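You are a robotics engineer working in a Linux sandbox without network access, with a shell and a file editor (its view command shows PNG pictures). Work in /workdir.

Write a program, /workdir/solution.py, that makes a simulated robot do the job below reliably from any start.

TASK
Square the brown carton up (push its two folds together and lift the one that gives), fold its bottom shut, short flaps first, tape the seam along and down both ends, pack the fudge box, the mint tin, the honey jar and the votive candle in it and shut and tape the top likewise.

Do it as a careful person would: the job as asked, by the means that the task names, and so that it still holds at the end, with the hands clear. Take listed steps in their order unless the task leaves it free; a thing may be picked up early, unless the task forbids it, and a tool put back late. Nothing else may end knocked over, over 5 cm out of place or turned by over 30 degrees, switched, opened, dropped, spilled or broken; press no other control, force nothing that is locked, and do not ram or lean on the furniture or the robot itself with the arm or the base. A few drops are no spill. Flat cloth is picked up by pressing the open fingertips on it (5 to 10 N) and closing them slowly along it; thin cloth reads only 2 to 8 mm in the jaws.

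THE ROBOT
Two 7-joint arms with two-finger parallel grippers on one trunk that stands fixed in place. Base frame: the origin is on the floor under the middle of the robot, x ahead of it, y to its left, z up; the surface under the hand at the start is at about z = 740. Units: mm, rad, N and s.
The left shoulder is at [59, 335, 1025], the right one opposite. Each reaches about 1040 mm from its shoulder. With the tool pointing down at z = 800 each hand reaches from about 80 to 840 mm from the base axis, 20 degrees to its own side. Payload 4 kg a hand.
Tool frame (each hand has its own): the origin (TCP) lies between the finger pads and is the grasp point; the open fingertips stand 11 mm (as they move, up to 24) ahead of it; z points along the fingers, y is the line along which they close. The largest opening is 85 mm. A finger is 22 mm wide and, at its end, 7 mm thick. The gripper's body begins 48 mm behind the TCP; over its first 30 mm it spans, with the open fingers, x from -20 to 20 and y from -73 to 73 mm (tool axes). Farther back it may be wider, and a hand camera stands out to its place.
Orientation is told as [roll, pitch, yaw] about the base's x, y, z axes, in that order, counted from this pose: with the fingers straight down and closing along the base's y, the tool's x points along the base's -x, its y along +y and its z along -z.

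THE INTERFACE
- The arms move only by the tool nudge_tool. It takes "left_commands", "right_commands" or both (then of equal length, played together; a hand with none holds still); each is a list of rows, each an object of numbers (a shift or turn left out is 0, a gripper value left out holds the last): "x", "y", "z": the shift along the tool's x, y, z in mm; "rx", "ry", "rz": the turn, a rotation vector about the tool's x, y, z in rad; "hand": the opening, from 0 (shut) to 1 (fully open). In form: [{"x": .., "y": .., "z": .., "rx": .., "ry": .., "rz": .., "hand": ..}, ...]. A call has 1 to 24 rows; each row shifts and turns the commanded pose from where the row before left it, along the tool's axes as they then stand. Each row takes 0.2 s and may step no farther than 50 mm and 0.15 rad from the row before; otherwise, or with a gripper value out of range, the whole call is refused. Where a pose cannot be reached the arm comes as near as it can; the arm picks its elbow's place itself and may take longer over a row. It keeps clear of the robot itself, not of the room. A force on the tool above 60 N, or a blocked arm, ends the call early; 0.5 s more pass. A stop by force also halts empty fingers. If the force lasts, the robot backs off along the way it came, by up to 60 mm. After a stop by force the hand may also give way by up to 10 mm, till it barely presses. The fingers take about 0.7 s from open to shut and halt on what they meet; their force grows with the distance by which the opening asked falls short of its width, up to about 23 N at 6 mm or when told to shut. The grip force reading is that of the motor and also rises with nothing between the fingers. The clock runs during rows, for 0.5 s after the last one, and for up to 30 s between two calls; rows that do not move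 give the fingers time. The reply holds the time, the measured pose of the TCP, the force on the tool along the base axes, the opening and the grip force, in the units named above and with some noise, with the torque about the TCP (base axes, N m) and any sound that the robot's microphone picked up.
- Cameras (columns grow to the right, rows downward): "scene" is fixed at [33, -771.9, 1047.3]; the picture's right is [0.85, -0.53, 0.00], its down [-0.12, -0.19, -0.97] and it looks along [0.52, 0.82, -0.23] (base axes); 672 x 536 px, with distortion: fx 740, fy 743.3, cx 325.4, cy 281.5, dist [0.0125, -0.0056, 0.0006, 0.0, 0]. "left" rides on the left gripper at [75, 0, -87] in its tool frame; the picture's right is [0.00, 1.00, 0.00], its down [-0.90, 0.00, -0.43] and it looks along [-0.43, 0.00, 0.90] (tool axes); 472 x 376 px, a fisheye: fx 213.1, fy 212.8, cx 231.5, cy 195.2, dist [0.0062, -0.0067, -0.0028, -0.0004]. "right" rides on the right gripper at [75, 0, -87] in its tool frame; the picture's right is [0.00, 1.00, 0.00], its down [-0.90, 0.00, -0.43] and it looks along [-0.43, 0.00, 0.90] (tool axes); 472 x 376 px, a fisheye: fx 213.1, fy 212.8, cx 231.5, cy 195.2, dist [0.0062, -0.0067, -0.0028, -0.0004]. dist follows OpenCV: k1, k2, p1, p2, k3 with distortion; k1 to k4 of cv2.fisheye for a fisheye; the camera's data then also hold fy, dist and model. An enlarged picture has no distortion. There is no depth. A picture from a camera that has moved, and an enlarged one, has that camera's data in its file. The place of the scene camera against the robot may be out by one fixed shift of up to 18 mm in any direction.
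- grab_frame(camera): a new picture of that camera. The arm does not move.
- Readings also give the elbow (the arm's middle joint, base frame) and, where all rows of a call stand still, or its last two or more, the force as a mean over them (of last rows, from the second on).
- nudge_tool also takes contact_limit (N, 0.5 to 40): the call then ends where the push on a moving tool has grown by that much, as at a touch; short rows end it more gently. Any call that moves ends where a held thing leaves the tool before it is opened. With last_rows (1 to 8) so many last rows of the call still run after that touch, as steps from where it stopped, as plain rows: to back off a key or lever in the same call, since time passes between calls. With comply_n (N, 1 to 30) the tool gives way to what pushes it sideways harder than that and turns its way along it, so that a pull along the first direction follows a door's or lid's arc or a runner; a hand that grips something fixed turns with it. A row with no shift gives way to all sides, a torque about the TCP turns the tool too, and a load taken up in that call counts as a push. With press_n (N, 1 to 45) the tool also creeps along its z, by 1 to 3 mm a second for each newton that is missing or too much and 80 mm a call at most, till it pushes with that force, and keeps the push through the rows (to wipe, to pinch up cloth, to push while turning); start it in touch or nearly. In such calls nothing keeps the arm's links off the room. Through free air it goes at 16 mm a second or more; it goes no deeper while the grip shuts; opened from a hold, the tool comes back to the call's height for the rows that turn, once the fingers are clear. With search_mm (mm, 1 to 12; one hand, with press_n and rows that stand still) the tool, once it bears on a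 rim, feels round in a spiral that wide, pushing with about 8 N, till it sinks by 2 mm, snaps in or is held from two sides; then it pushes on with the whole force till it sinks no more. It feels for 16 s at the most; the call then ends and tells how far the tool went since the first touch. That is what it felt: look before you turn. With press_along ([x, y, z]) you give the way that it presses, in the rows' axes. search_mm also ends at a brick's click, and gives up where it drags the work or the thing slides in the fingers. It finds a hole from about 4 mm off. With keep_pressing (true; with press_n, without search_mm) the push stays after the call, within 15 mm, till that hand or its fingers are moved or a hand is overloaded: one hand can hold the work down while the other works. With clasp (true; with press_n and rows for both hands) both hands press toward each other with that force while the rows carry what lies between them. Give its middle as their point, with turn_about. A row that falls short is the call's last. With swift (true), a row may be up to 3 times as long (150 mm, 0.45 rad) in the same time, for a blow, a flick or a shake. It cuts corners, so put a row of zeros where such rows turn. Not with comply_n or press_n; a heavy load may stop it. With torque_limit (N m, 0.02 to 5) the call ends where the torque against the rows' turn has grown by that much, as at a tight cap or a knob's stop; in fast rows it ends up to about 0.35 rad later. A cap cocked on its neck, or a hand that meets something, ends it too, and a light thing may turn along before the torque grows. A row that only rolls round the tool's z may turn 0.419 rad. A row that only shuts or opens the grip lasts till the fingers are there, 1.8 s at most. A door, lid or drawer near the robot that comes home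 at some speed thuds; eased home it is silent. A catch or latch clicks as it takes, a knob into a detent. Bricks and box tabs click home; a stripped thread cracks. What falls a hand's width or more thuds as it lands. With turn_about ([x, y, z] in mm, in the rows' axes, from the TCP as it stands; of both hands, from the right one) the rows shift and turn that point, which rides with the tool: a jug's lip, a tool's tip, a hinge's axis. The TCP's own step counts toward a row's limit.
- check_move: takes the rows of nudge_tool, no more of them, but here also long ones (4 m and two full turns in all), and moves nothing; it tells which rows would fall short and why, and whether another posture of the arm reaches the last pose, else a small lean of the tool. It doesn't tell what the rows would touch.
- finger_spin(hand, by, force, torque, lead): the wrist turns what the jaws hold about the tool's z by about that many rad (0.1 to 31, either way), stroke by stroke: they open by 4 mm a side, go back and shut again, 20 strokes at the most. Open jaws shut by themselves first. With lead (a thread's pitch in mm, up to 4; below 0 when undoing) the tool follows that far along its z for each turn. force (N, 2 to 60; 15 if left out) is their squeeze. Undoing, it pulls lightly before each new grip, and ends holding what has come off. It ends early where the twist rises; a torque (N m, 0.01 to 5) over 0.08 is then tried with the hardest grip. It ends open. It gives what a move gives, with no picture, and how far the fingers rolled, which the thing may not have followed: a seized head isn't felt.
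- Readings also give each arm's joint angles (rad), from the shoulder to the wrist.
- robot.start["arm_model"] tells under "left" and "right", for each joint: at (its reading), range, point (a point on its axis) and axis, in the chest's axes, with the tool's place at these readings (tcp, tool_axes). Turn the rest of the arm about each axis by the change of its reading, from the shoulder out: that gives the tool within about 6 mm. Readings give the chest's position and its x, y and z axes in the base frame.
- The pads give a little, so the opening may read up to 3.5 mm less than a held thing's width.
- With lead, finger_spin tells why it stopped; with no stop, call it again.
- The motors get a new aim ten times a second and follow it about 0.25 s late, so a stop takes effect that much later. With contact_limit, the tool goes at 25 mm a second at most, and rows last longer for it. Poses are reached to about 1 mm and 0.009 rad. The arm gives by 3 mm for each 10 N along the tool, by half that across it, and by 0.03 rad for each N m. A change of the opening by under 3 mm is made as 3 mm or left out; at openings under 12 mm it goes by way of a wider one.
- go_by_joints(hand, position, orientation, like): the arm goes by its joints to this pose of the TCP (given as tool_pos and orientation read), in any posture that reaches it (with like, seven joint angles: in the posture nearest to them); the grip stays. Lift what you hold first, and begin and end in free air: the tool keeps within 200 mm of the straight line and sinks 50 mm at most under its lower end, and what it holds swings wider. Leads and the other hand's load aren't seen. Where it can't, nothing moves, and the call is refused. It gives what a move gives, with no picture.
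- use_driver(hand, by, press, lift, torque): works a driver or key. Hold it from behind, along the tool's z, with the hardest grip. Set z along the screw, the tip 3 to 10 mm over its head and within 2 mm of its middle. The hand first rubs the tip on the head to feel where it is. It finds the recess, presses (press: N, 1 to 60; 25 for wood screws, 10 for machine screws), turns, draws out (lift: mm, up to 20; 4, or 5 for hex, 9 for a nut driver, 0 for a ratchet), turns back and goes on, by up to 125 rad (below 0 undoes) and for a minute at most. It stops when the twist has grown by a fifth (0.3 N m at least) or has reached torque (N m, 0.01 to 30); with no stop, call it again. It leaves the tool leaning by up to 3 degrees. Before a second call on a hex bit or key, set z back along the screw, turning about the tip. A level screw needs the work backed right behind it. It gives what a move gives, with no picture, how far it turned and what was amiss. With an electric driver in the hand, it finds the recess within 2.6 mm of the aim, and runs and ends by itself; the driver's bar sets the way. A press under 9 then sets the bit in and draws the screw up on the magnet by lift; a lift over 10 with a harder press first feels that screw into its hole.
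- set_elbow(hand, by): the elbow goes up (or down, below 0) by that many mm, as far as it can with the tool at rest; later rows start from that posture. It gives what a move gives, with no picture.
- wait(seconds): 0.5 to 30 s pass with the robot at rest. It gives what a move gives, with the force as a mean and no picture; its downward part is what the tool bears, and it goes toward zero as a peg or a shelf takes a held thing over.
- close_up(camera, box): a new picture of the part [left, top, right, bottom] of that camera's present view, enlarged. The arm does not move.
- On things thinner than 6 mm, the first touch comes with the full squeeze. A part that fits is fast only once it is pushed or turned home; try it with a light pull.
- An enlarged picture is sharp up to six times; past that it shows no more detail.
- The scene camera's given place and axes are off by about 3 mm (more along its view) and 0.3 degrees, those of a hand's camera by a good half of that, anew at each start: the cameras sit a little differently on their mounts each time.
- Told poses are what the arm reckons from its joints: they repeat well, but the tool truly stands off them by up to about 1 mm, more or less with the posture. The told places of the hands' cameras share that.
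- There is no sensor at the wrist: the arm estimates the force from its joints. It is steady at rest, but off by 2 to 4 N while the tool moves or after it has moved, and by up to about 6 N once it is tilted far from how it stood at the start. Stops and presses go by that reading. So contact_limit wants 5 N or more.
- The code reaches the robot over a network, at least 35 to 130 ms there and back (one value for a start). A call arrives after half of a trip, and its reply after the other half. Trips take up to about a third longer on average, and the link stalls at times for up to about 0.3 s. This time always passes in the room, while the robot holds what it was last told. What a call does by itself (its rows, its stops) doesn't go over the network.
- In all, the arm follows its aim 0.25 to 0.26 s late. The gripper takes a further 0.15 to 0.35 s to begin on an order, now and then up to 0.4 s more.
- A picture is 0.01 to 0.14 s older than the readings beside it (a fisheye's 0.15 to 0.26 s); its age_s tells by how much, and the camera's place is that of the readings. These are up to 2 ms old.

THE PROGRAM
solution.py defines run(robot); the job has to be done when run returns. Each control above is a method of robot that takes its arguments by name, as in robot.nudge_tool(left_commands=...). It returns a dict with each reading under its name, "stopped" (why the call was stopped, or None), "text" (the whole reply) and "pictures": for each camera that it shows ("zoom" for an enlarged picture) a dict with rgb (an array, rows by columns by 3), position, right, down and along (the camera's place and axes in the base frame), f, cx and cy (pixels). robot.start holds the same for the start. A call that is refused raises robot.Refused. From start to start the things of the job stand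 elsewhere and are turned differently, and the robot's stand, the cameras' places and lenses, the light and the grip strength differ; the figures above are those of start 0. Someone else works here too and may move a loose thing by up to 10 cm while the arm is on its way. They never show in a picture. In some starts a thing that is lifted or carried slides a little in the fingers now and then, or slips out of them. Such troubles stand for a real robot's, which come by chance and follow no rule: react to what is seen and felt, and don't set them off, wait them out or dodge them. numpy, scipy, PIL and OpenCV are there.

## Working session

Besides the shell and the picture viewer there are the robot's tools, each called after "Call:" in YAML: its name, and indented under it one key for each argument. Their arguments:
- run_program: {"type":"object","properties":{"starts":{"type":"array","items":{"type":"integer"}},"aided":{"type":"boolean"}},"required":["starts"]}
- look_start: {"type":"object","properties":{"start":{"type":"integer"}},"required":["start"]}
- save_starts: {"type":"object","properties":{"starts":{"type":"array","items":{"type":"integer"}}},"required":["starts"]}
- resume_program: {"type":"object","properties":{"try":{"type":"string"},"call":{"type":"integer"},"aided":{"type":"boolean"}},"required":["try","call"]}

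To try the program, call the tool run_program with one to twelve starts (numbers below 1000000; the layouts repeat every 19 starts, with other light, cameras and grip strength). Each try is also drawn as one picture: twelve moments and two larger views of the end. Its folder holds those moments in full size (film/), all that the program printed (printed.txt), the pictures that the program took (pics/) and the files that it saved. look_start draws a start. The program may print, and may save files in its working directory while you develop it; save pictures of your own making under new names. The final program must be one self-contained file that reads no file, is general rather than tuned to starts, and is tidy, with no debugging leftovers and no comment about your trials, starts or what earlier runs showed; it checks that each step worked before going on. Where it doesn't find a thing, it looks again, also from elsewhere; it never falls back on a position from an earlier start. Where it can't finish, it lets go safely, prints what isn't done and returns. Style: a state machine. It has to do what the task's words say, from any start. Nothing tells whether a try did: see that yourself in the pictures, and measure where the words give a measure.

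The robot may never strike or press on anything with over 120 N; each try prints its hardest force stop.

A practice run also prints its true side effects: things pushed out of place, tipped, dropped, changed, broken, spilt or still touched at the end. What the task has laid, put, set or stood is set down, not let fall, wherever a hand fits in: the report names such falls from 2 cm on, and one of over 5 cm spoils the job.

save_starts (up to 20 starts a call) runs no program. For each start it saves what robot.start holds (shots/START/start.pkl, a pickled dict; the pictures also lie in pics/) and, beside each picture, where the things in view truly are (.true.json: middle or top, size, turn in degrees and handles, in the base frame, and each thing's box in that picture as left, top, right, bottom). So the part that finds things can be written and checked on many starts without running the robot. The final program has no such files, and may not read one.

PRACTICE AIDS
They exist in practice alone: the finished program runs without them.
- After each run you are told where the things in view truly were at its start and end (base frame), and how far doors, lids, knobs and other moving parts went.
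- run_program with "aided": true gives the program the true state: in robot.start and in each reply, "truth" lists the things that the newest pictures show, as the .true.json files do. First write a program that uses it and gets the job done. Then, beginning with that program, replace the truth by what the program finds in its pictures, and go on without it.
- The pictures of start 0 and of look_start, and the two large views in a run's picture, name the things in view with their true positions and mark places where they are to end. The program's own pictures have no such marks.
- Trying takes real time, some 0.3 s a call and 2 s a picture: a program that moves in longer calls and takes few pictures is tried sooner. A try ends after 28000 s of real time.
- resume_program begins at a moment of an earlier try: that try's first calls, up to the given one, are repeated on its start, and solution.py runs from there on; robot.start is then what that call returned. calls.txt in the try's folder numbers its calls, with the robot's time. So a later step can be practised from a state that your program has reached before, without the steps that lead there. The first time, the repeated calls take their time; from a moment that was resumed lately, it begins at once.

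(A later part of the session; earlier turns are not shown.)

View /workdir/pics/m.png

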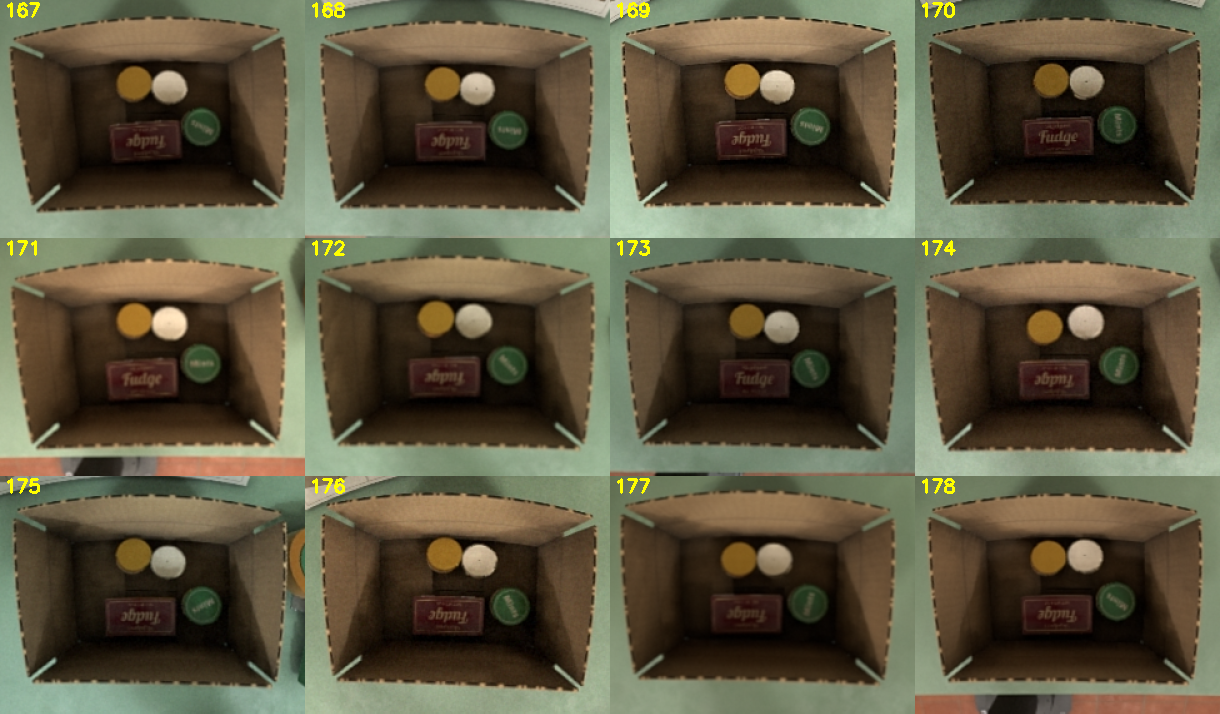

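View /workdir/pics/m2.png

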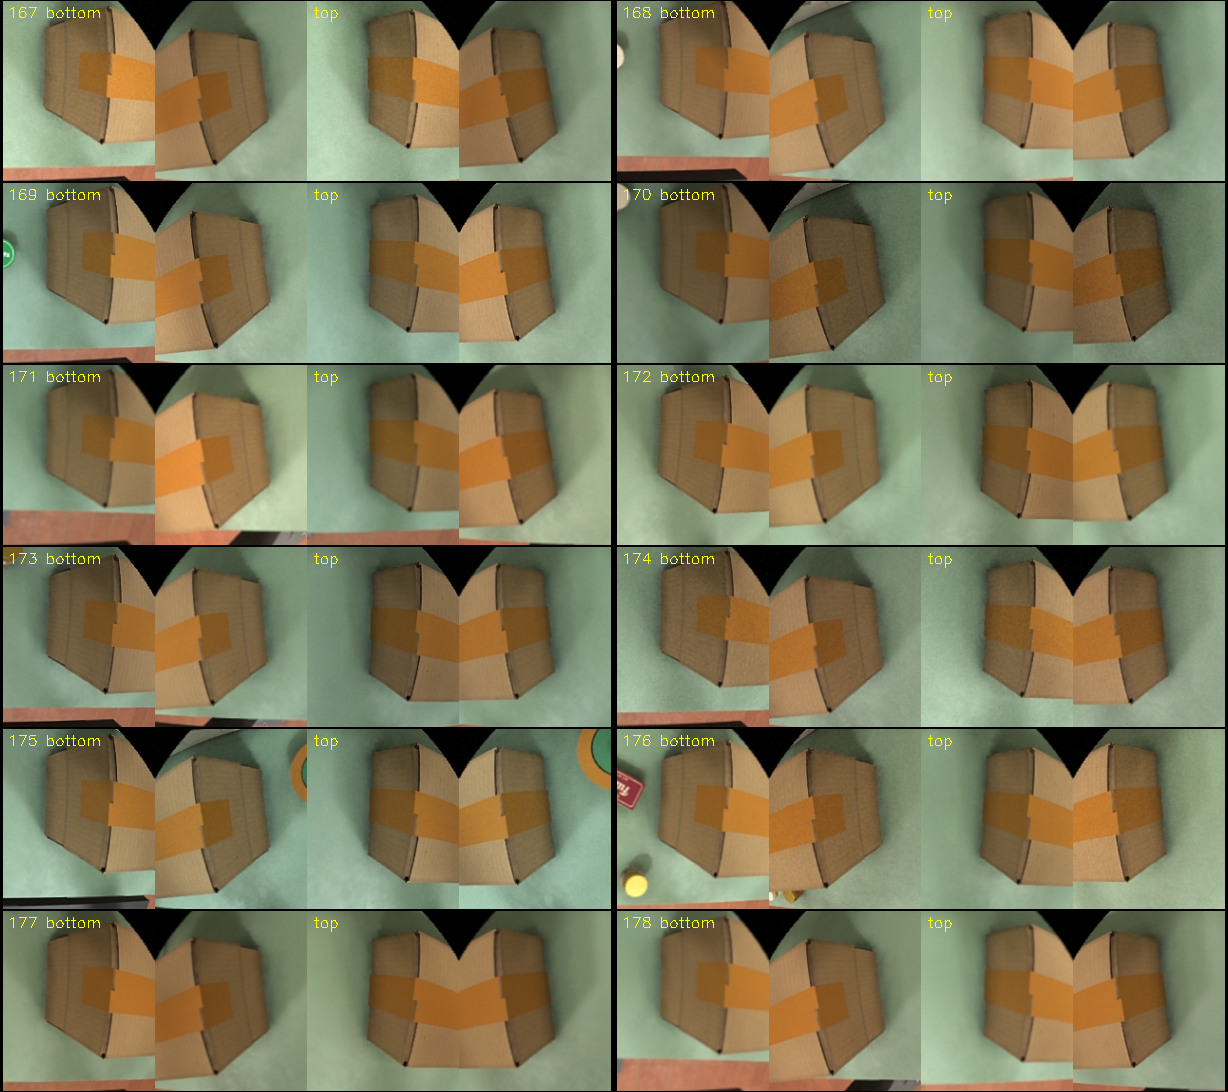

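Call:
run_program:
  starts: [179,180,181,182,183,185,186,187,188,189,190,203]

```text
start 179: the program ran to its end; ended at 741 s after 381 calls; force stops 0; side effects: none; picture: runs/090_start179/film.png
truly, at the start (base frame, mm): brown carton middle [385.0, -75.0, 742.0], turned -90.0 degrees; fudge box middle [570.0, 153.0, 755.0], turned -160.0 degrees; brown carton inside top [340.0, -75.0, 818.0], turned -90.0 degrees; mint tin middle [381.0, 174.0, 752.0], turned -168.0 degrees; honey jar middle [494.0, 275.0, 761.0], turned 158.0 degrees; votive candle middle [243.0, 197.0, 759.0], turned -108.0 degrees; brown carton left top flap middle [470.0, -40.0, 748.0], turned to 0.0 degrees (shut 90.0, open 0.0); brown carton front top flap middle [474.0, -75.0, 742.0], turned to 0.0 degrees (shut 90.0, open 0.0); brown carton left wall middle [385.0, -40.0, 748.0], turned to 2.0 degrees (shut 90.0, open 0.0); brown carton back top flap middle [474.0, -225.0, 751.0], turned to 0.0 degrees (shut 90.0, open 0.0); brown carton back wall middle [385.0, -225.0, 751.0], turned to 178.0 degrees (shut 90.0, open 0.0); brown carton left bottom flap middle [300.0, -40.0, 748.0], turned to 0.0 degrees (shut 90.0, open 0.0); brown carton front bottom flap middle [296.0, -75.0, 742.0], turned to 0.0 degrees (shut 90.0, open 0.0); leaflet middle [729.0, -150.0, 873.0], turned -90.0 degrees; brown carton back bottom flap middle [296.0, -225.0, 751.0], turned to 0.0 degrees (shut 90.0, open 0.0); marker pen middle [820.0, 350.0, 749.0], turned -58.0 degrees
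truly, at the end (base frame, mm): brown carton middle [520.0, -193.0, 792.0], turned -88.0 degrees; green tape gun middle [396.0, -492.0, 769.0], turned 9.0 degrees; brown carton right top flap middle [444.0, -273.0, 839.0], turned to 90.9 degrees (shut 90.0, open 0.0); brown carton left top flap middle [442.0, -125.0, 837.0], turned to 93.8 degrees (shut 90.0, open 0.0); brown carton right wall middle [447.0, -311.0, 792.0], turned to 87.5 degrees (shut 90.0, open 0.0); brown carton left wall middle [439.0, -87.0, 792.0], turned to 87.5 degrees (shut 90.0, open 0.0); brown carton back top flap middle [405.0, -204.0, 843.0], turned to 90.2 degrees (shut 90.0, open 0.0); brown carton front top flap middle [481.0, -195.0, 843.0], turned to 90.4 degrees (shut 90.0, open 0.0); brown carton back wall middle [366.0, -205.0, 792.0], turned to 92.5 degrees (shut 90.0, open 0.0)
truly, parts that move: brown carton left top flap turns from 90 (shut) to 0 (open) degrees: 0 at the start, 0 to 155.6 on the way, 93.8 at the end; brown carton front top flap turns from 90 (shut) to 0 (open) degrees: 0 at the start, 0 to 90.4 on the way, 90.4 at the end; brown carton left wall turns from 90 (shut) to 0 (open) degrees: 2 at the start, 2 to 135 on the way, 87.5 at the end; brown carton back top flap turns from 90 (shut) to 0 (open) degrees: 0 at the start, 0 to 90.4 on the way, 90.2 at the end; brown carton back wall turns from 90 (shut) to 0 (open) degrees: 178 at the start, 45 to 178 on the way, 92.5 at the end; brown carton left bottom flap turns from 90 (shut) to 0 (open) degrees: 0 at the start, 0 to 152.5 on the way, 89.7 at the end; brown carton front bottom flap turns from 90 (shut) to 0 (open) degrees: 0 at the start, 0 to 90.4 on the way, 90 at the end; brown carton back bottom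 flap turns from 90 (shut) to 0 (open) degrees: 0 at the start, 0 to 90.4 on the way, 90 at the end
The carton is packed and taped.

start 180: the program ran to its end; ended at 731 s after 382 calls; force stops 0; side effects: none; picture: runs/090_start180/film.png
truly, at the start (base frame, mm): fudge box middle [519.0, 400.0, 755.0], turned -129.0 degrees; brown carton inside top [522.0, 87.0, 818.0], turned -95.0 degrees; mint tin middle [371.0, 146.0, 752.0], turned 138.0 degrees; honey jar middle [661.0, 245.0, 761.0], turned 72.0 degrees; votive candle middle [583.0, 252.0, 759.0], turned 179.0 degrees; brown carton back bottom flap middle [465.0, -58.0, 751.0], turned to 0.0 degrees (shut 90.0, open 0.0); brown carton right bottom flap middle [466.0, -94.0, 744.0], turned to -0.0 degrees (shut 90.0, open 0.0); brown carton left bottom flap middle [484.0, 126.0, 748.0], turned to 0.0 degrees (shut 90.0, open 0.0); brown carton front bottom flap middle [478.0, 91.0, 742.0], turned to 0.0 degrees (shut 90.0, open 0.0); brown carton back wall middle [554.0, -66.0, 751.0], turned to 178.0 degrees (shut 90.0, open 0.0); brown carton right wall middle [551.0, -101.0, 744.0], turned to 2.0 degrees (shut 90.0, open 0.0); brown carton left wall middle [569.0, 119.0, 748.0], turned to 2.0 degrees (shut 90.0, open 0.0); brown carton left top flap middle [654.0, 112.0, 748.0], turned to 0.0 degrees (shut 90.0, open 0.0); brown carton back top flap middle [642.0, -73.0, 751.0], turned to 0.0 degrees (shut 90.0, open 0.0); brown carton right top flap middle [635.0, -108.0, 744.0], turned to -0.0 degrees (shut 90.0, open 0.0); brown carton front top flap middle [655.0, 76.0, 742.0], turned to 0.0 degrees (shut 90.0, open 0.0)
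truly, at the end (base frame, mm): brown carton middle [508.0, -163.0, 792.0], turned -88.0 degrees; brown carton right top flap middle [432.0, -242.0, 839.0], turned to 90.6 degrees (shut 90.0, open 0.0); green tape gun middle [532.0, -413.0, 769.0], turned 23.0 degrees; brown carton left top flap middle [431.0, -95.0, 838.0], turned to 92.1 degrees (shut 90.0, open 0.0); brown carton right wall middle [435.0, -280.0, 792.0], turned to 87.5 degrees (shut 90.0, open 0.0); brown carton left wall middle [428.0, -57.0, 792.0], turned to 87.5 degrees (shut 90.0, open 0.0); brown carton back top flap middle [393.0, -173.0, 843.0], turned to 90.2 degrees (shut 90.0, open 0.0); brown carton front top flap middle [470.0, -164.0, 843.0], turned to 90.4 degrees (shut 90.0, open 0.0); brown carton back wall middle [355.0, -174.0, 792.0], turned to 92.5 degrees (shut 90.0, open 0.0)
truly, parts that move: brown carton back bottom flap turns from 90 (shut) to 0 (open) degrees: 0 at the start, 0 to 90.4 on the way, 90 at the end; brown carton right bottom flap turns from 90 (shut) to 0 (open) degrees: -0 at the start, -0 to 154.2 on the way, 89.7 at the end; brown carton left bottom flap turns from 90 (shut) to 0 (open) degrees: 0 at the start, 0 to 149.7 on the way, 89.7 at the end; brown carton front bottom flap turns from 90 (shut) to 0 (open) degrees: 0 at the start, 0 to 90.3 on the way, 90 at the end; brown carton back wall turns from 90 (shut) to 0 (open) degrees: 178 at the start, 45 to 178 on the way, 92.5 at the end; brown carton right wall turns from 90 (shut) to 0 (open) degrees: 2 at the start, 2 to 135 on the way, 87.5 at the end; brown carton left wall turns from 90 (shut) to 0 (open) degrees: 2 at the start, 2 to 135 on the way, 87.5 at the end; brown carton left top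 flap turns from 90 (shut) to 0 (open) degrees: 0 at the start, 0 to 153.1 on the way, 92.1 at the end
The carton is packed and taped.

start 181: the program ran to its end; ended at 748 s after 390 calls; force stops 0; side effects: none; picture: runs/090_start181/film.png
truly, at the start (base frame, mm): brown carton middle [494.0, -64.0, 742.0], turned -96.0 degrees; fudge box middle [672.0, 163.0, 755.0], turned -94.0 degrees; brown carton inside top [450.0, -59.0, 818.0], turned -96.0 degrees; mint tin middle [508.0, 191.0, 752.0], turned 98.0 degrees; honey jar middle [660.0, 296.0, 761.0], turned 48.0 degrees; votive candle middle [502.0, 307.0, 759.0], turned 74.0 degrees; brown carton back wall middle [478.0, -213.0, 751.0], turned to 178.0 degrees (shut 90.0, open 0.0); brown carton back top flap middle [566.0, -223.0, 751.0], turned to 0.0 degrees (shut 90.0, open 0.0); brown carton back bottom flap middle [390.0, -204.0, 751.0], turned to 0.0 degrees (shut 90.0, open 0.0); brown carton front top flap middle [582.0, -74.0, 742.0], turned to 0.0 degrees (shut 90.0, open 0.0); brown carton right bottom flap middle [390.0, -239.0, 744.0], turned to -0.0 degrees (shut 90.0, open 0.0); brown carton left wall middle [498.0, -29.0, 748.0], turned to 2.0 degrees (shut 90.0, open 0.0); brown carton left top flap middle [582.0, -38.0, 748.0], turned to 0.0 degrees (shut 90.0, open 0.0); brown carton front bottom flap middle [406.0, -55.0, 742.0], turned to 0.0 degrees (shut 90.0, open 0.0); brown carton left bottom flap middle [413.0, -20.0, 748.0], turned to 0.0 degrees (shut 90.0, open 0.0); green tape gun middle [573.0, -412.0, 769.0], turned -6.0 degrees
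truly, at the end (base frame, mm): brown carton middle [531.0, -187.0, 792.0], turned -90.0 degrees; brown carton right top flap middle [454.0, -264.0, 839.0], turned to 90.7 degrees (shut 90.0, open 0.0); brown carton left top flap middle [456.0, -117.0, 838.0], turned to 91.8 degrees (shut 90.0, open 0.0); brown carton right wall middle [455.0, -302.0, 792.0], turned to 87.5 degrees (shut 90.0, open 0.0); brown carton left wall middle [454.0, -78.0, 792.0], turned to 87.5 degrees (shut 90.0, open 0.0); green tape gun middle [578.0, -412.0, 769.0], turned -6.0 degrees; brown carton back top flap middle [416.0, -194.0, 843.0], turned to 90.2 degrees (shut 90.0, open 0.0); brown carton front top flap middle [493.0, -187.0, 843.0], turned to 90.3 degrees (shut 90.0, open 0.0)
truly, parts that move: brown carton back wall turns from 90 (shut) to 0 (open) degrees: 178 at the start, 45 to 178 on the way, 92.5 at the end; brown carton back top flap turns from 90 (shut) to 0 (open) degrees: 0 at the start, 0 to 90.4 on the way, 90.2 at the end; brown carton back bottom flap turns from 90 (shut) to 0 (open) degrees: 0 at the start, 0 to 90.4 on the way, 90 at the end; brown carton front top flap turns from 90 (shut) to 0 (open) degrees: 0 at the start, -1.5 to 90.4 on the way, 90.3 at the end; brown carton right bottom flap turns from 90 (shut) to 0 (open) degrees: -0 at the start, -0 to 152.1 on the way, 89.7 at the end; brown carton left wall turns from 90 (shut) to 0 (open) degrees: 2 at the start, 2 to 135 on the way, 87.5 at the end; brown carton left top flap turns from 90 (shut) to 0 (open) degrees: 0 at the start, 0 to 152.5 on the way, 91.8 at the end; brown carton front bottom flap turns from 90 (shut) to 0 (open) degrees: 0 at the start, 0 to 90.4 on the way, 90 at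 the end
pack (top): the honey jar has been moved
The carton is packed and taped.

start 182: the program ran to its end; ended at 749 s after 389 calls; force stops 0; side effects: none; picture: runs/090_start182/film.png
truly, at the start (base frame, mm): brown carton middle [345.0, -185.0, 742.0], turned -77.0 degrees; fudge box middle [286.0, 29.0, 755.0], turned -17.0 degrees; brown carton inside top [302.0, -195.0, 818.0], turned -77.0 degrees; mint tin middle [517.0, 77.0, 752.0], turned -99.0 degrees; honey jar middle [345.0, 124.0, 761.0], turned -25.0 degrees; votive candle middle [482.0, -32.0, 759.0], turned -95.0 degrees; green tape gun middle [391.0, -519.0, 769.0], turned -16.0 degrees; brown carton back top flap middle [466.0, -310.0, 751.0], turned to 0.0 degrees (shut 90.0, open 0.0); brown carton right wall middle [388.0, -365.0, 744.0], turned to 2.0 degrees (shut 90.0, open 0.0); leaflet middle [720.0, -260.0, 873.0], turned -90.0 degrees; brown carton back wall middle [380.0, -331.0, 751.0], turned to 178.0 degrees (shut 90.0, open 0.0); brown carton right bottom flap middle [305.0, -384.0, 744.0], turned to -0.0 degrees (shut 90.0, open 0.0); brown carton back bottom flap middle [293.0, -351.0, 751.0], turned to 0.0 degrees (shut 90.0, open 0.0); brown carton left top flap middle [420.0, -131.0, 748.0], turned to 0.0 degrees (shut 90.0, open 0.0); brown carton front top flap middle [431.0, -164.0, 742.0], turned to 0.0 degrees (shut 90.0, open 0.0); brown carton left wall middle [337.0, -151.0, 748.0], turned to 2.0 degrees (shut 90.0, open 0.0)
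truly, at the end (base frame, mm): brown carton middle [526.0, -234.0, 792.0], turned -90.0 degrees; green tape gun middle [394.0, -522.0, 769.0], turned -16.0 degrees; brown carton right top flap middle [447.0, -311.0, 839.0], turned to 90.6 degrees (shut 90.0, open 0.0); brown carton left top flap middle [451.0, -163.0, 838.0], turned to 91.9 degrees (shut 90.0, open 0.0); brown carton right wall middle [449.0, -349.0, 792.0], turned to 87.4 degrees (shut 90.0, open 0.0); brown carton left wall middle [449.0, -125.0, 792.0], turned to 87.4 degrees (shut 90.0, open 0.0); brown carton back top flap middle [410.0, -240.0, 843.0], turned to 90.2 degrees (shut 90.0, open 0.0); brown carton front top flap middle [488.0, -234.0, 843.0], turned to 90.4 degrees (shut 90.0, open 0.0); brown carton back wall middle [372.0, -240.0, 792.0], turned to 92.6 degrees (shut 90.0, open 0.0)
truly, parts that move: brown carton back top flap turns from 90 (shut) to 0 (open) degrees: 0 at the start, 0 to 90.3 on the way, 90.2 at the end; brown carton right wall turns from 90 (shut) to 0 (open) degrees: 2 at the start, 2 to 135 on the way, 87.4 at the end; brown carton back wall turns from 90 (shut) to 0 (open) degrees: 178 at the start, 45 to 178 on the way, 92.6 at the end; brown carton right bottom flap turns from 90 (shut) to 0 (open) degrees: -0 at the start, -0 to 154.4 on the way, 89.7 at the end; brown carton back bottom flap turns from 90 (shut) to 0 (open) degrees: 0 at the start, 0 to 90.4 on the way, 90 at the end; brown carton left top flap turns from 90 (shut) to 0 (open) degrees: 0 at the start, 0 to 152.8 on the way, 91.9 at the end; brown carton front top flap turns from 90 (shut) to 0 (open) degrees: 0 at the start, 0 to 90.4 on the way, 90.4 at the end; brown carton left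 wall turns from 90 (shut) to 0 (open) degrees: 2 at the start, 2 to 135 on the way, 87.4 at the end
pack (top): the honey jar has been moved
The carton is packed and taped.

start 183: the program ran to its end; ended at 708 s after 368 calls; force stops 0; side effects: none; picture: runs/090_start183/film.png
truly, at the start (base frame, mm): fudge box middle [675.0, 30.0, 755.0], turned -12.0 degrees; brown carton inside top [493.0, -158.0, 818.0], turned -90.0 degrees; mint tin middle [417.0, 68.0, 752.0], turned -161.0 degrees; honey jar middle [363.0, -56.0, 761.0], turned 69.0 degrees; votive candle middle [446.0, 232.0, 759.0], turned -146.0 degrees; brown carton back wall middle [537.0, -308.0, 751.0], turned to 178.0 degrees (shut 90.0, open 0.0); brown carton right wall middle [537.0, -344.0, 744.0], turned to 2.0 degrees (shut 90.0, open 0.0); brown carton right bottom flap middle [452.0, -343.0, 744.0], turned to -0.0 degrees (shut 90.0, open 0.0); brown carton back bottom flap middle [448.0, -308.0, 751.0], turned to 0.0 degrees (shut 90.0, open 0.0); brown carton back top flap middle [626.0, -309.0, 751.0], turned to 0.0 degrees (shut 90.0, open 0.0); green tape gun middle [513.0, -517.0, 769.0], turned 8.0 degrees; brown carton front bottom flap middle [449.0, -158.0, 742.0], turned to 0.0 degrees (shut 90.0, open 0.0); brown carton front top flap middle [627.0, -159.0, 742.0], turned to 0.0 degrees (shut 90.0, open 0.0); brown carton left wall middle [538.0, -123.0, 748.0], turned to 2.0 degrees (shut 90.0, open 0.0); brown carton left bottom flap middle [453.0, -123.0, 748.0], turned to 0.0 degrees (shut 90.0, open 0.0); brown carton left top flap middle [623.0, -124.0, 748.0], turned to 0.0 degrees (shut 90.0, open 0.0)
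truly, at the end (base frame, mm): brown carton middle [531.0, -254.0, 792.0], turned -90.0 degrees; green tape gun middle [514.0, -518.0, 769.0], turned 8.0 degrees; brown carton right top flap middle [452.0, -331.0, 839.0], turned to 90.5 degrees (shut 90.0, open 0.0); brown carton left top flap middle [455.0, -184.0, 838.0], turned to 92.3 degrees (shut 90.0, open 0.0); brown carton right wall middle [454.0, -369.0, 792.0], turned to 87.4 degrees (shut 90.0, open 0.0); brown carton left wall middle [454.0, -146.0, 792.0], turned to 87.4 degrees (shut 90.0, open 0.0); brown carton back top flap middle [415.0, -261.0, 843.0], turned to 90.2 degrees (shut 90.0, open 0.0); brown carton front top flap middle [492.0, -254.0, 843.0], turned to 90.4 degrees (shut 90.0, open 0.0)
truly, parts that move: brown carton back wall turns from 90 (shut) to 0 (open) degrees: 178 at the start, 45 to 178 on the way, 92.6 at the end; brown carton right wall turns from 90 (shut) to 0 (open) degrees: 2 at the start, 2 to 135 on the way, 87.4 at the end; brown carton right bottom flap turns from 90 (shut) to 0 (open) degrees: -0 at the start, -0 to 152.9 on the way, 89.7 at the end; brown carton back bottom flap turns from 90 (shut) to 0 (open) degrees: 0 at the start, 0 to 90.4 on the way, 90 at the end; brown carton back top flap turns from 90 (shut) to 0 (open) degrees: 0 at the start, 0 to 90.3 on the way, 90.2 at the end; brown carton front bottom flap turns from 90 (shut) to 0 (open) degrees: 0 at the start, 0 to 90.3 on the way, 90 at the end; brown carton front top flap turns from 90 (shut) to 0 (open) degrees: 0 at the start, 0 to 90.4 on the way, 90.4 at the end; brown carton left wall turns from 90 (shut) to 0 (open) degrees: 2 at the start, 2 to 135 on the way, 87.4 at the end
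The carton is packed and taped.

start 185: the program ran to its end; ended at 723 s after 371 calls; force stops 0; side effects: none; picture: runs/090_start185/film.png
truly, at the start (base frame, mm): brown carton middle [324.0, -94.0, 742.0], turned -72.0 degrees; fudge box middle [590.0, 67.0, 755.0], turned 159.0 degrees; brown carton inside top [281.0, -107.0, 818.0], turned -72.0 degrees; mint tin middle [319.0, 152.0, 752.0], turned 27.0 degrees; honey jar middle [421.0, 112.0, 761.0], turned -176.0 degrees; votive candle middle [372.0, 280.0, 759.0], turned -97.0 degrees; leaflet middle [670.0, -221.0, 873.0], turned -87.0 degrees; brown carton back top flap middle [454.0, -209.0, 751.0], turned to 0.0 degrees (shut 90.0, open 0.0); brown carton right top flap middle [461.0, -243.0, 744.0], turned to -0.0 degrees (shut 90.0, open 0.0); brown carton back wall middle [370.0, -236.0, 751.0], turned to 178.0 degrees (shut 90.0, open 0.0); brown carton front top flap middle [408.0, -66.0, 742.0], turned to 0.0 degrees (shut 90.0, open 0.0); brown carton right wall middle [381.0, -270.0, 744.0], turned to 2.0 degrees (shut 90.0, open 0.0); brown carton left top flap middle [394.0, -34.0, 748.0], turned to 0.0 degrees (shut 90.0, open 0.0); brown carton left wall middle [313.0, -60.0, 748.0], turned to 2.0 degrees (shut 90.0, open 0.0); brown carton back bottom flap middle [285.0, -263.0, 751.0], turned to 0.0 degrees (shut 90.0, open 0.0); brown carton right bottom flap middle [300.0, -296.0, 744.0], turned to -0.0 degrees (shut 90.0, open 0.0)
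truly, at the end (base frame, mm): brown carton middle [462.0, -211.0, 792.0], turned -88.0 degrees; green tape gun middle [419.0, -565.0, 769.0], turned -5.0 degrees; brown carton right top flap middle [387.0, -291.0, 839.0], turned to 90.9 degrees (shut 90.0, open 0.0); brown carton right wall middle [390.0, -329.0, 792.0], turned to 87.5 degrees (shut 90.0, open 0.0); brown carton left top flap middle [384.0, -143.0, 837.0], turned to 93.8 degrees (shut 90.0, open 0.0); brown carton left wall middle [381.0, -106.0, 792.0], turned to 87.5 degrees (shut 90.0, open 0.0); brown carton back top flap middle [347.0, -222.0, 843.0], turned to 90.2 degrees (shut 90.0, open 0.0); brown carton front top flap middle [424.0, -213.0, 843.0], turned to 90.4 degrees (shut 90.0, open 0.0)
truly, parts that move: brown carton back top flap turns from 90 (shut) to 0 (open) degrees: 0 at the start, 0 to 90.4 on the way, 90.2 at the end; brown carton right top flap turns from 90 (shut) to 0 (open) degrees: -0 at the start, -0 to 150.6 on the way, 90.9 at the end; brown carton back wall turns from 90 (shut) to 0 (open) degrees: 178 at the start, 45 to 178 on the way, 92.5 at the end; brown carton front top flap turns from 90 (shut) to 0 (open) degrees: 0 at the start, 0 to 90.4 on the way, 90.4 at the end; brown carton right wall turns from 90 (shut) to 0 (open) degrees: 2 at the start, 2 to 135 on the way, 87.5 at the end; brown carton left top flap turns from 90 (shut) to 0 (open) degrees: 0 at the start, 0 to 155.7 on the way, 93.8 at the end; brown carton left wall turns from 90 (shut) to 0 (open) degrees: 2 at the start, 2 to 135 on the way, 87.5 at the end; brown carton back bottom flap turns from 90 (shut) to 0 (open) degrees: 0 at the start, 0 to 90.4 on the way, 90 at the end
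The carton is packed and taped.

start 186: the program ran to its end; ended at 1240 s after 663 calls; force stops 0; side effects: none; picture: runs/090_start186/film.png
truly, at the start (base frame, mm): brown carton middle [485.0, -157.0, 742.0], turned -80.0 degrees; fudge box middle [581.0, 67.0, 755.0], turned 152.0 degrees; brown carton inside top [441.0, -165.0, 818.0], turned -80.0 degrees; mint tin middle [319.0, 51.0, 752.0], turned -99.0 degrees; honey jar middle [428.0, 45.0, 761.0], turned -162.0 degrees; votive candle middle [312.0, 131.0, 759.0], turned 59.0 degrees; brown carton right wall middle [518.0, -339.0, 744.0], turned to 2.0 degrees (shut 90.0, open 0.0); brown carton back wall middle [511.0, -304.0, 751.0], turned to 178.0 degrees (shut 90.0, open 0.0); brown carton right top flap middle [601.0, -323.0, 744.0], turned to -0.0 degrees (shut 90.0, open 0.0); brown carton back top flap middle [599.0, -288.0, 751.0], turned to 0.0 degrees (shut 90.0, open 0.0); brown carton right bottom flap middle [434.0, -354.0, 744.0], turned to -0.0 degrees (shut 90.0, open 0.0); brown carton back bottom flap middle [424.0, -320.0, 751.0], turned to 0.0 degrees (shut 90.0, open 0.0); green tape gun middle [425.0, -534.0, 769.0], turned 15.0 degrees; leaflet middle [798.0, -253.0, 873.0], turned -75.0 degrees; brown carton left top flap middle [562.0, -107.0, 748.0], turned to 0.0 degrees (shut 90.0, open 0.0); brown carton left wall middle [478.0, -122.0, 748.0], turned to 2.0 degrees (shut 90.0, open 0.0)
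truly, at the end (base frame, mm): brown carton middle [521.0, -194.0, 792.0], turned -90.0 degrees; green tape gun middle [434.0, -535.0, 769.0], turned 16.0 degrees; brown carton right top flap middle [444.0, -272.0, 839.0], turned to 90.6 degrees (shut 90.0, open 0.0); brown carton left top flap middle [446.0, -124.0, 838.0], turned to 91.7 degrees (shut 90.0, open 0.0); brown carton right wall middle [446.0, -310.0, 792.0], turned to 87.5 degrees (shut 90.0, open 0.0); brown carton left wall middle [444.0, -86.0, 792.0], turned to 87.5 degrees (shut 90.0, open 0.0); brown carton back top flap middle [406.0, -201.0, 843.0], turned to 90.2 degrees (shut 90.0, open 0.0); brown carton front top flap middle [483.0, -194.0, 843.0], turned to 90.3 degrees (shut 90.0, open 0.0); brown carton back wall middle [368.0, -202.0, 792.0], turned to 92.5 degrees (shut 90.0, open 0.0)
truly, parts that move: brown carton right wall turns from 90 (shut) to 0 (open) degrees: 2 at the start, 2 to 135 on the way, 87.5 at the end; brown carton back wall turns from 90 (shut) to 0 (open) degrees: 178 at the start, 45 to 178 on the way, 92.5 at the end; brown carton right top flap turns from 90 (shut) to 0 (open) degrees: -0 at the start, -0 to 150.5 on the way, 90.6 at the end; brown carton back top flap turns from 90 (shut) to 0 (open) degrees: 0 at the start, 0 to 90.3 on the way, 90.2 at the end; brown carton right bottom flap turns from 90 (shut) to 0 (open) degrees: -0 at the start, -0 to 152.3 on the way, 89.7 at the end; brown carton back bottom flap turns from 90 (shut) to 0 (open) degrees: 0 at the start, 0 to 90.4 on the way, 90 at the end; brown carton left top flap turns from 90 (shut) to 0 (open) degrees: 0 at the start, 0 to 152.3 on the way, 91.7 at the end; brown carton left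 wall turns from 90 (shut) to 0 (open) degrees: 2 at the start, 2 to 135 on the way, 87.5 at the end
tape (bottom): the tape gun slipped out of the right hand
spot_gun (bottom): the tape gun does not lie where it did
tape (bottom): the tape gun slipped out of the right hand
spot_gun (bottom): the tape gun does not lie where it did
tape (bottom): the tape gun slipped out of the right hand
spot_gun (bottom): the tape gun does not lie where it did
flip_gun (bottom): the tape gun slipped out of the right hand
spot_gun (bottom): the tape gun does not lie where it did
flip_gun (bottom): the tape gun slipped out of the right hand
spot_gun (bottom): the tape gun does not lie where it did
pack (top): the votive candle has been moved
tape (top): the tape gun slipped out of the right hand
spot_gun (top): the tape gun does not lie where it did
The carton is packed and taped.

start 187: the program ran to its end; ended at 855 s after 465 calls; force stops 0; side effects: none; picture: runs/090_start187/film.png
truly, at the start (base frame, mm): brown carton middle [445.0, -203.0, 742.0], turned -88.0 degrees; fudge box middle [530.0, 53.0, 755.0], turned -156.0 degrees; brown carton inside top [401.0, -205.0, 818.0], turned -88.0 degrees; mint tin middle [419.0, 113.0, 752.0], turned 61.0 degrees; honey jar middle [504.0, 241.0, 761.0], turned -96.0 degrees; votive candle middle [416.0, -24.0, 759.0], turned 36.0 degrees; brown carton back top flap middle [540.0, -349.0, 751.0], turned to 0.0 degrees (shut 90.0, open 0.0); leaflet middle [706.0, -240.0, 873.0], turned -90.0 degrees; brown carton back wall middle [451.0, -353.0, 751.0], turned to 178.0 degrees (shut 90.0, open 0.0); brown carton front top flap middle [534.0, -200.0, 742.0], turned to 0.0 degrees (shut 90.0, open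 0.0); brown carton back bottom flap middle [362.0, -356.0, 751.0], turned to 0.0 degrees (shut 90.0, open 0.0); brown carton left top flap middle [529.0, -165.0, 748.0], turned to 0.0 degrees (shut 90.0, open 0.0); green tape gun middle [464.0, -574.0, 769.0], turned -1.0 degrees; brown carton left wall middle [444.0, -168.0, 748.0], turned to 2.0 degrees (shut 90.0, open 0.0); brown carton front bottom flap middle [356.0, -207.0, 742.0], turned to 0.0 degrees (shut 90.0, open 0.0); brown carton left bottom flap middle [359.0, -171.0, 748.0], turned to 0.0 degrees (shut 90.0, open 0.0)
truly, at the end (base frame, mm): brown carton middle [510.0, -223.0, 792.0], turned -88.0 degrees; green tape gun middle [467.0, -578.0, 769.0], turned -1.0 degrees; brown carton right top flap middle [434.0, -302.0, 839.0], turned to 90.6 degrees (shut 90.0, open 0.0); brown carton left top flap middle [433.0, -154.0, 838.0], turned to 92.0 degrees (shut 90.0, open 0.0); brown carton right wall middle [436.0, -340.0, 792.0], turned to 87.4 degrees (shut 90.0, open 0.0); brown carton left wall middle [430.0, -116.0, 792.0], turned to 87.4 degrees (shut 90.0, open 0.0); brown carton back top flap middle [395.0, -232.0, 843.0], turned to 90.2 degrees (shut 90.0, open 0.0); brown carton front top flap middle [472.0, -224.0, 843.0], turned to 90.4 degrees (shut 90.0, open 0.0); brown carton back wall middle [356.0, -233.0, 792.0], turned to 92.6 degrees (shut 90.0, open 0.0)
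truly, parts that move: brown carton back top flap turns from 90 (shut) to 0 (open) degrees: 0 at the start, 0 to 90.3 on the way, 90.2 at the end; brown carton back wall turns from 90 (shut) to 0 (open) degrees: 178 at the start, 45 to 178 on the way, 92.6 at the end; brown carton front top flap turns from 90 (shut) to 0 (open) degrees: 0 at the start, 0 to 90.4 on the way, 90.4 at the end; brown carton back bottom flap turns from 90 (shut) to 0 (open) degrees: 0 at the start, 0 to 90.4 on the way, 90 at the end; brown carton left top flap turns from 90 (shut) to 0 (open) degrees: 0 at the start, 0 to 152.8 on the way, 92 at the end; brown carton left wall turns from 90 (shut) to 0 (open) degrees: 2 at the start, 2 to 135 on the way, 87.4 at the end; brown carton front bottom flap turns from 90 (shut) to 0 (open) degrees: 0 at the start, 0 to 90.4 on the way, 90 at the end; brown carton left bottom flap turns from 90 (shut) to 0 (open) degrees: 0 at the start, 0 to 152.8 on the way, 89.7 at the end
pack (top): the fudge box slipped out of the left hand
tape (top): the tape gun slipped out of the right hand
spot_gun (top): the tape gun does not lie where it did
The carton is packed and taped.

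start 188: the program ran to its end; ended at 886 s after 478 calls; force stops 0; side effects: none; picture: runs/090_start188/film.png
truly, at the start (base frame, mm): brown carton middle [444.0, -214.0, 742.0], turned -93.0 degrees; fudge box middle [352.0, 119.0, 755.0], turned -146.0 degrees; brown carton inside top [400.0, -211.0, 818.0], turned -93.0 degrees; mint tin middle [416.0, -1.0, 752.0], turned -93.0 degrees; honey jar middle [381.0, 242.0, 761.0], turned 90.0 degrees; votive candle middle [523.0, 44.0, 759.0], turned 50.0 degrees; brown carton back top flap middle [524.0, -369.0, 751.0], turned to 0.0 degrees (shut 90.0, open 0.0); brown carton back wall middle [435.0, -364.0, 751.0], turned to 178.0 degrees (shut 90.0, open 0.0); green tape gun middle [446.0, -563.0, 769.0], turned 19.0 degrees; brown carton back bottom flap middle [347.0, -358.0, 751.0], turned to 0.0 degrees (shut 90.0, open 0.0); brown carton right bottom flap middle [348.0, -394.0, 744.0], turned to -0.0 degrees (shut 90.0, open 0.0); brown carton front top flap middle [533.0, -219.0, 742.0], turned to 0.0 degrees (shut 90.0, open 0.0); brown carton left top flap middle [531.0, -184.0, 748.0], turned to 0.0 degrees (shut 90.0, open 0.0); brown carton left wall middle [446.0, -179.0, 748.0], turned to 2.0 degrees (shut 90.0, open 0.0); brown carton front bottom flap middle [356.0, -209.0, 742.0], turned to 0.0 degrees (shut 90.0, open 0.0); brown carton left bottom flap middle [361.0, -174.0, 748.0], turned to 0.0 degrees (shut 90.0, open 0.0)
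truly, at the end (base frame, mm): brown carton middle [511.0, -201.0, 792.0], turned -86.0 degrees; green tape gun middle [463.0, -561.0, 769.0], turned 19.0 degrees; brown carton left top flap middle [431.0, -136.0, 838.0], turned to 91.6 degrees (shut 90.0, open 0.0); brown carton right top flap middle [438.0, -283.0, 839.0], turned to 90.6 degrees (shut 90.0, open 0.0); brown carton left wall middle [427.0, -98.0, 792.0], turned to 87.5 degrees (shut 90.0, open 0.0); brown carton right wall middle [442.0, -321.0, 792.0], turned to 87.5 degrees (shut 90.0, open 0.0); brown carton back top flap middle [396.0, -215.0, 843.0], turned to 90.2 degrees (shut 90.0, open 0.0); brown carton front top flap middle [473.0, -204.0, 843.0], turned to 90.3 degrees (shut 90.0, open 0.0); brown carton back wall middle [358.0, -218.0, 792.0], turned to 92.5 degrees (shut 90.0, open 0.0)
truly, parts that move: brown carton back top flap turns from 90 (shut) to 0 (open) degrees: 0 at the start, 0 to 90.3 on the way, 90.2 at the end; brown carton back wall turns from 90 (shut) to 0 (open) degrees: 178 at the start, 45 to 178 on the way, 92.5 at the end; brown carton back bottom flap turns from 90 (shut) to 0 (open) degrees: 0 at the start, 0 to 90.4 on the way, 90 at the end; brown carton right bottom flap turns from 90 (shut) to 0 (open) degrees: -0 at the start, -0 to 153.4 on the way, 89.7 at the end; brown carton front top flap turns from 90 (shut) to 0 (open) degrees: 0 at the start, 0 to 90.4 on the way, 90.3 at the end; brown carton left top flap turns from 90 (shut) to 0 (open) degrees: 0 at the start, 0 to 152.3 on the way, 91.6 at the end; brown carton left wall turns from 90 (shut) to 0 (open) degrees: 2 at the start, 2 to 135 on the way, 87.5 at the end; brown carton front bottom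 flap turns from 90 (shut) to 0 (open) degrees: 0 at the start, 0 to 90.4 on the way, 90 at the end
tape (bottom): the tape gun slipped out of the right hand
tape (top): the tape gun slipped out of the right hand
spot_gun (top): the tape gun does not lie where it did
The carton is packed and taped.

start 189: the program ran to its end; ended at 687 s after 507 calls; force stops 0; side effects: favor honey was dropped, not set down; honey jar was let fall 12 cm into its place; picture: runs/090_start189/film.png
truly, at the start (base frame, mm): brown carton middle [426.0, -175.0, 742.0], turned -100.0 degrees; fudge box middle [563.0, 183.0, 755.0], turned -95.0 degrees; brown carton inside top [382.0, -167.0, 818.0], turned -100.0 degrees; mint tin middle [288.0, 199.0, 752.0], turned -7.0 degrees; honey jar middle [516.0, 86.0, 761.0], turned 23.0 degrees; votive candle middle [509.0, -9.0, 759.0], turned 11.0 degrees; brown carton back wall middle [400.0, -323.0, 751.0], turned to 178.0 degrees (shut 90.0, open 0.0); brown carton back top flap middle [488.0, -338.0, 751.0], turned to 0.0 degrees (shut 90.0, open 0.0); brown carton back bottom flap middle [313.0, -308.0, 751.0], turned to 0.0 degrees (shut 90.0, open 0.0); brown carton front top flap middle [513.0, -190.0, 742.0], turned to 0.0 degrees (shut 90.0, open 0.0); brown carton left wall middle [432.0, -140.0, 748.0], turned to 2.0 degrees (shut 90.0, open 0.0); brown carton left top flap middle [515.0, -155.0, 748.0], turned to 0.0 degrees (shut 90.0, open 0.0); green tape gun middle [389.0, -541.0, 769.0], turned 10.0 degrees; brown carton front bottom flap middle [338.0, -160.0, 742.0], turned to 0.0 degrees (shut 90.0, open 0.0); brown carton left bottom flap middle [348.0, -126.0, 748.0], turned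 to 0.0 degrees (shut 90.0, open 0.0); leaflet middle [729.0, -200.0, 873.0], turned -90.0 degrees
truly, at the end (base frame, mm): brown carton middle [520.0, -218.0, 792.0], turned -90.0 degrees; fudge box middle [414.0, -206.0, 761.0], turned -91.0 degrees; brown carton inside top [443.0, -218.0, 748.0], turned -90.0 degrees; mint tin middle [428.0, -289.0, 760.0], turned 9.0 degrees; honey jar middle [552.0, 131.0, 762.0], turned -40.0 degrees; votive candle middle [509.0, -9.0, 759.0], turned 11.0 degrees; brown carton back top flap middle [367.0, -224.0, 881.0], turned to 1.1 degrees (shut 90.0, open 0.0); brown carton left top flap middle [443.0, -109.0, 877.0], turned to 0.0 degrees (shut 90.0, open 0.0); brown carton right top flap middle [442.0, -333.0, 877.0], turned to 0.1 degrees (shut 90.0, open 0.0); brown carton front top flap middle [519.0, -218.0, 881.0], turned to 0.7 degrees (shut 90.0, open 0.0); brown carton back wall middle [366.0, -224.0, 792.0], turned to 92.5 degrees (shut 90.0, open 0.0); brown carton left wall middle [443.0, -109.0, 792.0], turned to 87.5 degrees (shut 90.0, open 0.0); brown carton right wall middle [442.0, -333.0, 792.0], turned to 87.5 degrees (shut 90.0, open 0.0); brown carton back bottom flap middle [404.0, -224.0, 742.0], turned to 90.2 degrees (shut 90.0, open 0.0); brown carton left bottom flap middle [445.0, -147.0, 746.0], turned to 90.0 degrees (shut 90.0, open 0.0); brown carton right bottom flap middle [441.0, -295.0, 746.0], turned to 90.0 degrees (shut 90.0, open 0.0)
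truly, parts that move: brown carton back wall turns from 90 (shut) to 0 (open) degrees: 178 at the start, 45 to 178 on the way, 92.5 at the end; brown carton back top flap turns from 90 (shut) to 0 (open) degrees: 0 at the start, 0 to 1.3 on the way, 1.1 at the end; brown carton back bottom flap turns from 90 (shut) to 0 (open) degrees: 0 at the start, 0 to 90.4 on the way, 90.2 at the end; brown carton front top flap turns from 90 (shut) to 0 (open) degrees: 0 at the start, 0 to 1.4 on the way, 0.7 at the end; brown carton left wall turns from 90 (shut) to 0 (open) degrees: 2 at the start, 2 to 135 on the way, 87.5 at the end; brown carton left top flap turns from 90 (shut) to 0 (open) degrees: 0 at the start, 0 to 0 on the way, 0 at the end; brown carton front bottom flap turns from 90 (shut) to 0 (open) degrees: 0 at the start, 0 to 90.4 on the way, 90.3 at the end; brown carton left bottom flap turns from 90 (shut) to 0 (open) degrees: 0 at the start, 0 to 152.1 on the way, 90 at the end
pack (top): the honey jar slipped out of the left hand
pack (top): the honey jar is not where it was
seek_good (top): the honey jar is not found
seek_good (top): the honey jar is not found
seek_good (top): the honey jar is not found
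seek_good (top): the honey jar is not found
seek_good (top): the honey jar is not found
seek_good (top): the honey jar is not found
seek_good (top): the honey jar is not found
seek_good (top): the honey jar is not found
seek_good (top): the honey jar is not found
Not done: pack the honey jar, pack the votive candle, fold the top shut, tape the top

start 190: the program ran to its end; ended at 759 s after 404 calls; force stops 0; side effects: none; picture: runs/090_start190/film.png
truly, at the start (base frame, mm): fudge box middle [534.0, 71.0, 755.0], turned -25.0 degrees; brown carton inside top [386.0, -121.0, 818.0], turned -86.0 degrees; mint tin middle [408.0, 101.0, 752.0], turned 139.0 degrees; honey jar middle [459.0, 184.0, 761.0], turned -97.0 degrees; votive candle middle [539.0, 175.0, 759.0], turned -90.0 degrees; brown carton back top flap middle [530.0, -261.0, 751.0], turned to 0.0 degrees (shut 90.0, open 0.0); brown carton right top flap middle [529.0, -296.0, 744.0], turned to -0.0 degrees (shut 90.0, open 0.0); brown carton back wall middle [442.0, -268.0, 751.0], turned to 178.0 degrees (shut 90.0, open 0.0); brown carton right wall middle [444.0, -303.0, 744.0], turned to 2.0 degrees (shut 90.0, open 0.0); green tape gun middle [527.0, -513.0, 769.0], turned 36.0 degrees; brown carton right bottom flap middle [360.0, -309.0, 744.0], turned to -0.0 degrees (shut 90.0, open 0.0); brown carton back bottom flap middle [353.0, -274.0, 751.0], turned to 0.0 degrees (shut 90.0, open 0.0); brown carton front top flap middle [519.0, -112.0, 742.0], turned to 0.0 degrees (shut 90.0, open 0.0); brown carton left top flap middle [513.0, -77.0, 748.0], turned to 0.0 degrees (shut 90.0, open 0.0); brown carton left wall middle [428.0, -83.0, 748.0], turned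 to 2.0 degrees (shut 90.0, open 0.0); brown carton front bottom flap middle [342.0, -125.0, 742.0], turned to 0.0 degrees (shut 90.0, open 0.0)
truly, at the end (base frame, mm): brown carton middle [530.0, -195.0, 792.0], turned -90.0 degrees; green tape gun middle [538.0, -508.0, 769.0], turned 35.0 degrees; brown carton right top flap middle [452.0, -272.0, 839.0], turned to 90.5 degrees (shut 90.0, open 0.0); brown carton left top flap middle [454.0, -124.0, 838.0], turned to 92.3 degrees (shut 90.0, open 0.0); brown carton right wall middle [453.0, -310.0, 792.0], turned to 87.4 degrees (shut 90.0, open 0.0); brown carton left wall middle [452.0, -86.0, 792.0], turned to 87.4 degrees (shut 90.0, open 0.0); brown carton back top flap middle [414.0, -202.0, 843.0], turned to 90.2 degrees (shut 90.0, open 0.0); brown carton front top flap middle [491.0, -195.0, 843.0], turned to 90.4 degrees (shut 90.0, open 0.0); brown carton back wall middle [376.0, -202.0, 792.0], turned to 92.6 degrees (shut 90.0, open 0.0)
truly, parts that move: brown carton back top flap turns from 90 (shut) to 0 (open) degrees: 0 at the start, 0 to 90.3 on the way, 90.2 at the end; brown carton right top flap turns from 90 (shut) to 0 (open) degrees: -0 at the start, -0 to 150 on the way, 90.5 at the end; brown carton back wall turns from 90 (shut) to 0 (open) degrees: 178 at the start, 45 to 178 on the way, 92.6 at the end; brown carton right wall turns from 90 (shut) to 0 (open) degrees: 2 at the start, 2 to 135 on the way, 87.4 at the end; brown carton right bottom flap turns from 90 (shut) to 0 (open) degrees: -0 at the start, -0 to 152.4 on the way, 89.7 at the end; brown carton back bottom flap turns from 90 (shut) to 0 (open) degrees: 0 at the start, 0 to 90.4 on the way, 90 at the end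; brown carton front top flap turns from 90 (shut) to 0 (open) degrees: 0 at the start, 0 to 90.4 on the way, 90.4 at the end; brown carton left top flap turns from 90 (shut) to 0 (open) degrees: 0 at the start, 0 to 153.3 on the way, 92.3 at the end
pack (top): the fudge box has been moved
tape (top): the tape gun slipped out of the right hand
The carton is packed and taped.

start 203: the program ran to its end; ended at 727 s after 370 calls; force stops 0; side effects: none; picture: runs/090_start203/film.png
truly, at the start (base frame, mm): brown carton middle [344.0, -186.0, 742.0], turned -71.0 degrees; fudge box middle [607.0, 204.0, 755.0], turned -28.0 degrees; brown carton inside top [301.0, -200.0, 818.0], turned -71.0 degrees; mint tin middle [345.0, 160.0, 752.0], turned -91.0 degrees; honey jar middle [438.0, 36.0, 761.0], turned -8.0 degrees; votive candle middle [536.0, -82.0, 759.0], turned 161.0 degrees; green tape gun middle [430.0, -526.0, 769.0], turned 24.0 degrees; brown carton right top flap middle [483.0, -334.0, 744.0], turned to -0.0 degrees (shut 90.0, open 0.0); brown carton back top flap middle [476.0, -299.0, 751.0], turned to 0.0 degrees (shut 90.0, open 0.0); brown carton right wall middle [403.0, -361.0, 744.0], turned to 2.0 degrees (shut 90.0, open 0.0); brown carton back wall middle [392.0, -328.0, 751.0], turned to 178.0 degrees (shut 90.0, open 0.0); brown carton right bottom flap middle [322.0, -388.0, 744.0], turned to -0.0 degrees (shut 90.0, open 0.0); brown carton back bottom flap middle [307.0, -356.0, 751.0], turned to 0.0 degrees (shut 90.0, open 0.0); leaflet middle [721.0, -124.0, 873.0], turned -98.0 degrees; brown carton left top flap middle [413.0, -125.0, 748.0], turned to 0.0 degrees (shut 90.0, open 0.0); brown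 carton front top flap middle [428.0, -157.0, 742.0], turned to 0.0 degrees (shut 90.0, open 0.0)
truly, at the end (base frame, mm): brown carton middle [476.0, -255.0, 792.0], turned -89.0 degrees; green tape gun middle [433.0, -524.0, 769.0], turned 24.0 degrees; brown carton right top flap middle [399.0, -333.0, 839.0], turned to 90.6 degrees (shut 90.0, open 0.0); brown carton left top flap middle [400.0, -185.0, 838.0], turned to 92.1 degrees (shut 90.0, open 0.0); brown carton right wall middle [401.0, -371.0, 792.0], turned to 87.4 degrees (shut 90.0, open 0.0); brown carton left wall middle [398.0, -147.0, 792.0], turned to 87.4 degrees (shut 90.0, open 0.0); brown carton back top flap middle [361.0, -263.0, 843.0], turned to 90.2 degrees (shut 90.0, open 0.0); brown carton front top flap middle [438.0, -255.0, 843.0], turned to 90.4 degrees (shut 90.0, open 0.0)
truly, parts that move: brown carton right top flap turns from 90 (shut) to 0 (open) degrees: -0 at the start, -0 to 150.6 on the way, 90.6 at the end; brown carton back top flap turns from 90 (shut) to 0 (open) degrees: 0 at the start, 0 to 90.4 on the way, 90.2 at the end; brown carton right wall turns from 90 (shut) to 0 (open) degrees: 2 at the start, 2 to 135 on the way, 87.4 at the end; brown carton back wall turns from 90 (shut) to 0 (open) degrees: 178 at the start, 45 to 178 on the way, 92.6 at the end; brown carton right bottom flap turns from 90 (shut) to 0 (open) degrees: -0 at the start, -0 to 152.8 on the way, 89.7 at the end; brown carton back bottom flap turns from 90 (shut) to 0 (open) degrees: 0 at the start, 0 to 90.4 on the way, 90 at the end; brown carton left top flap turns from 90 (shut) to 0 (open) degrees: 0 at the start, 0 to 153 on the way, 92.1 at the end; brown carton front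 top flap turns from 90 (shut) to 0 (open) degrees: 0 at the start, 0 to 90.4 on the way, 90.4 at the end
The carton is packed and taped.
```

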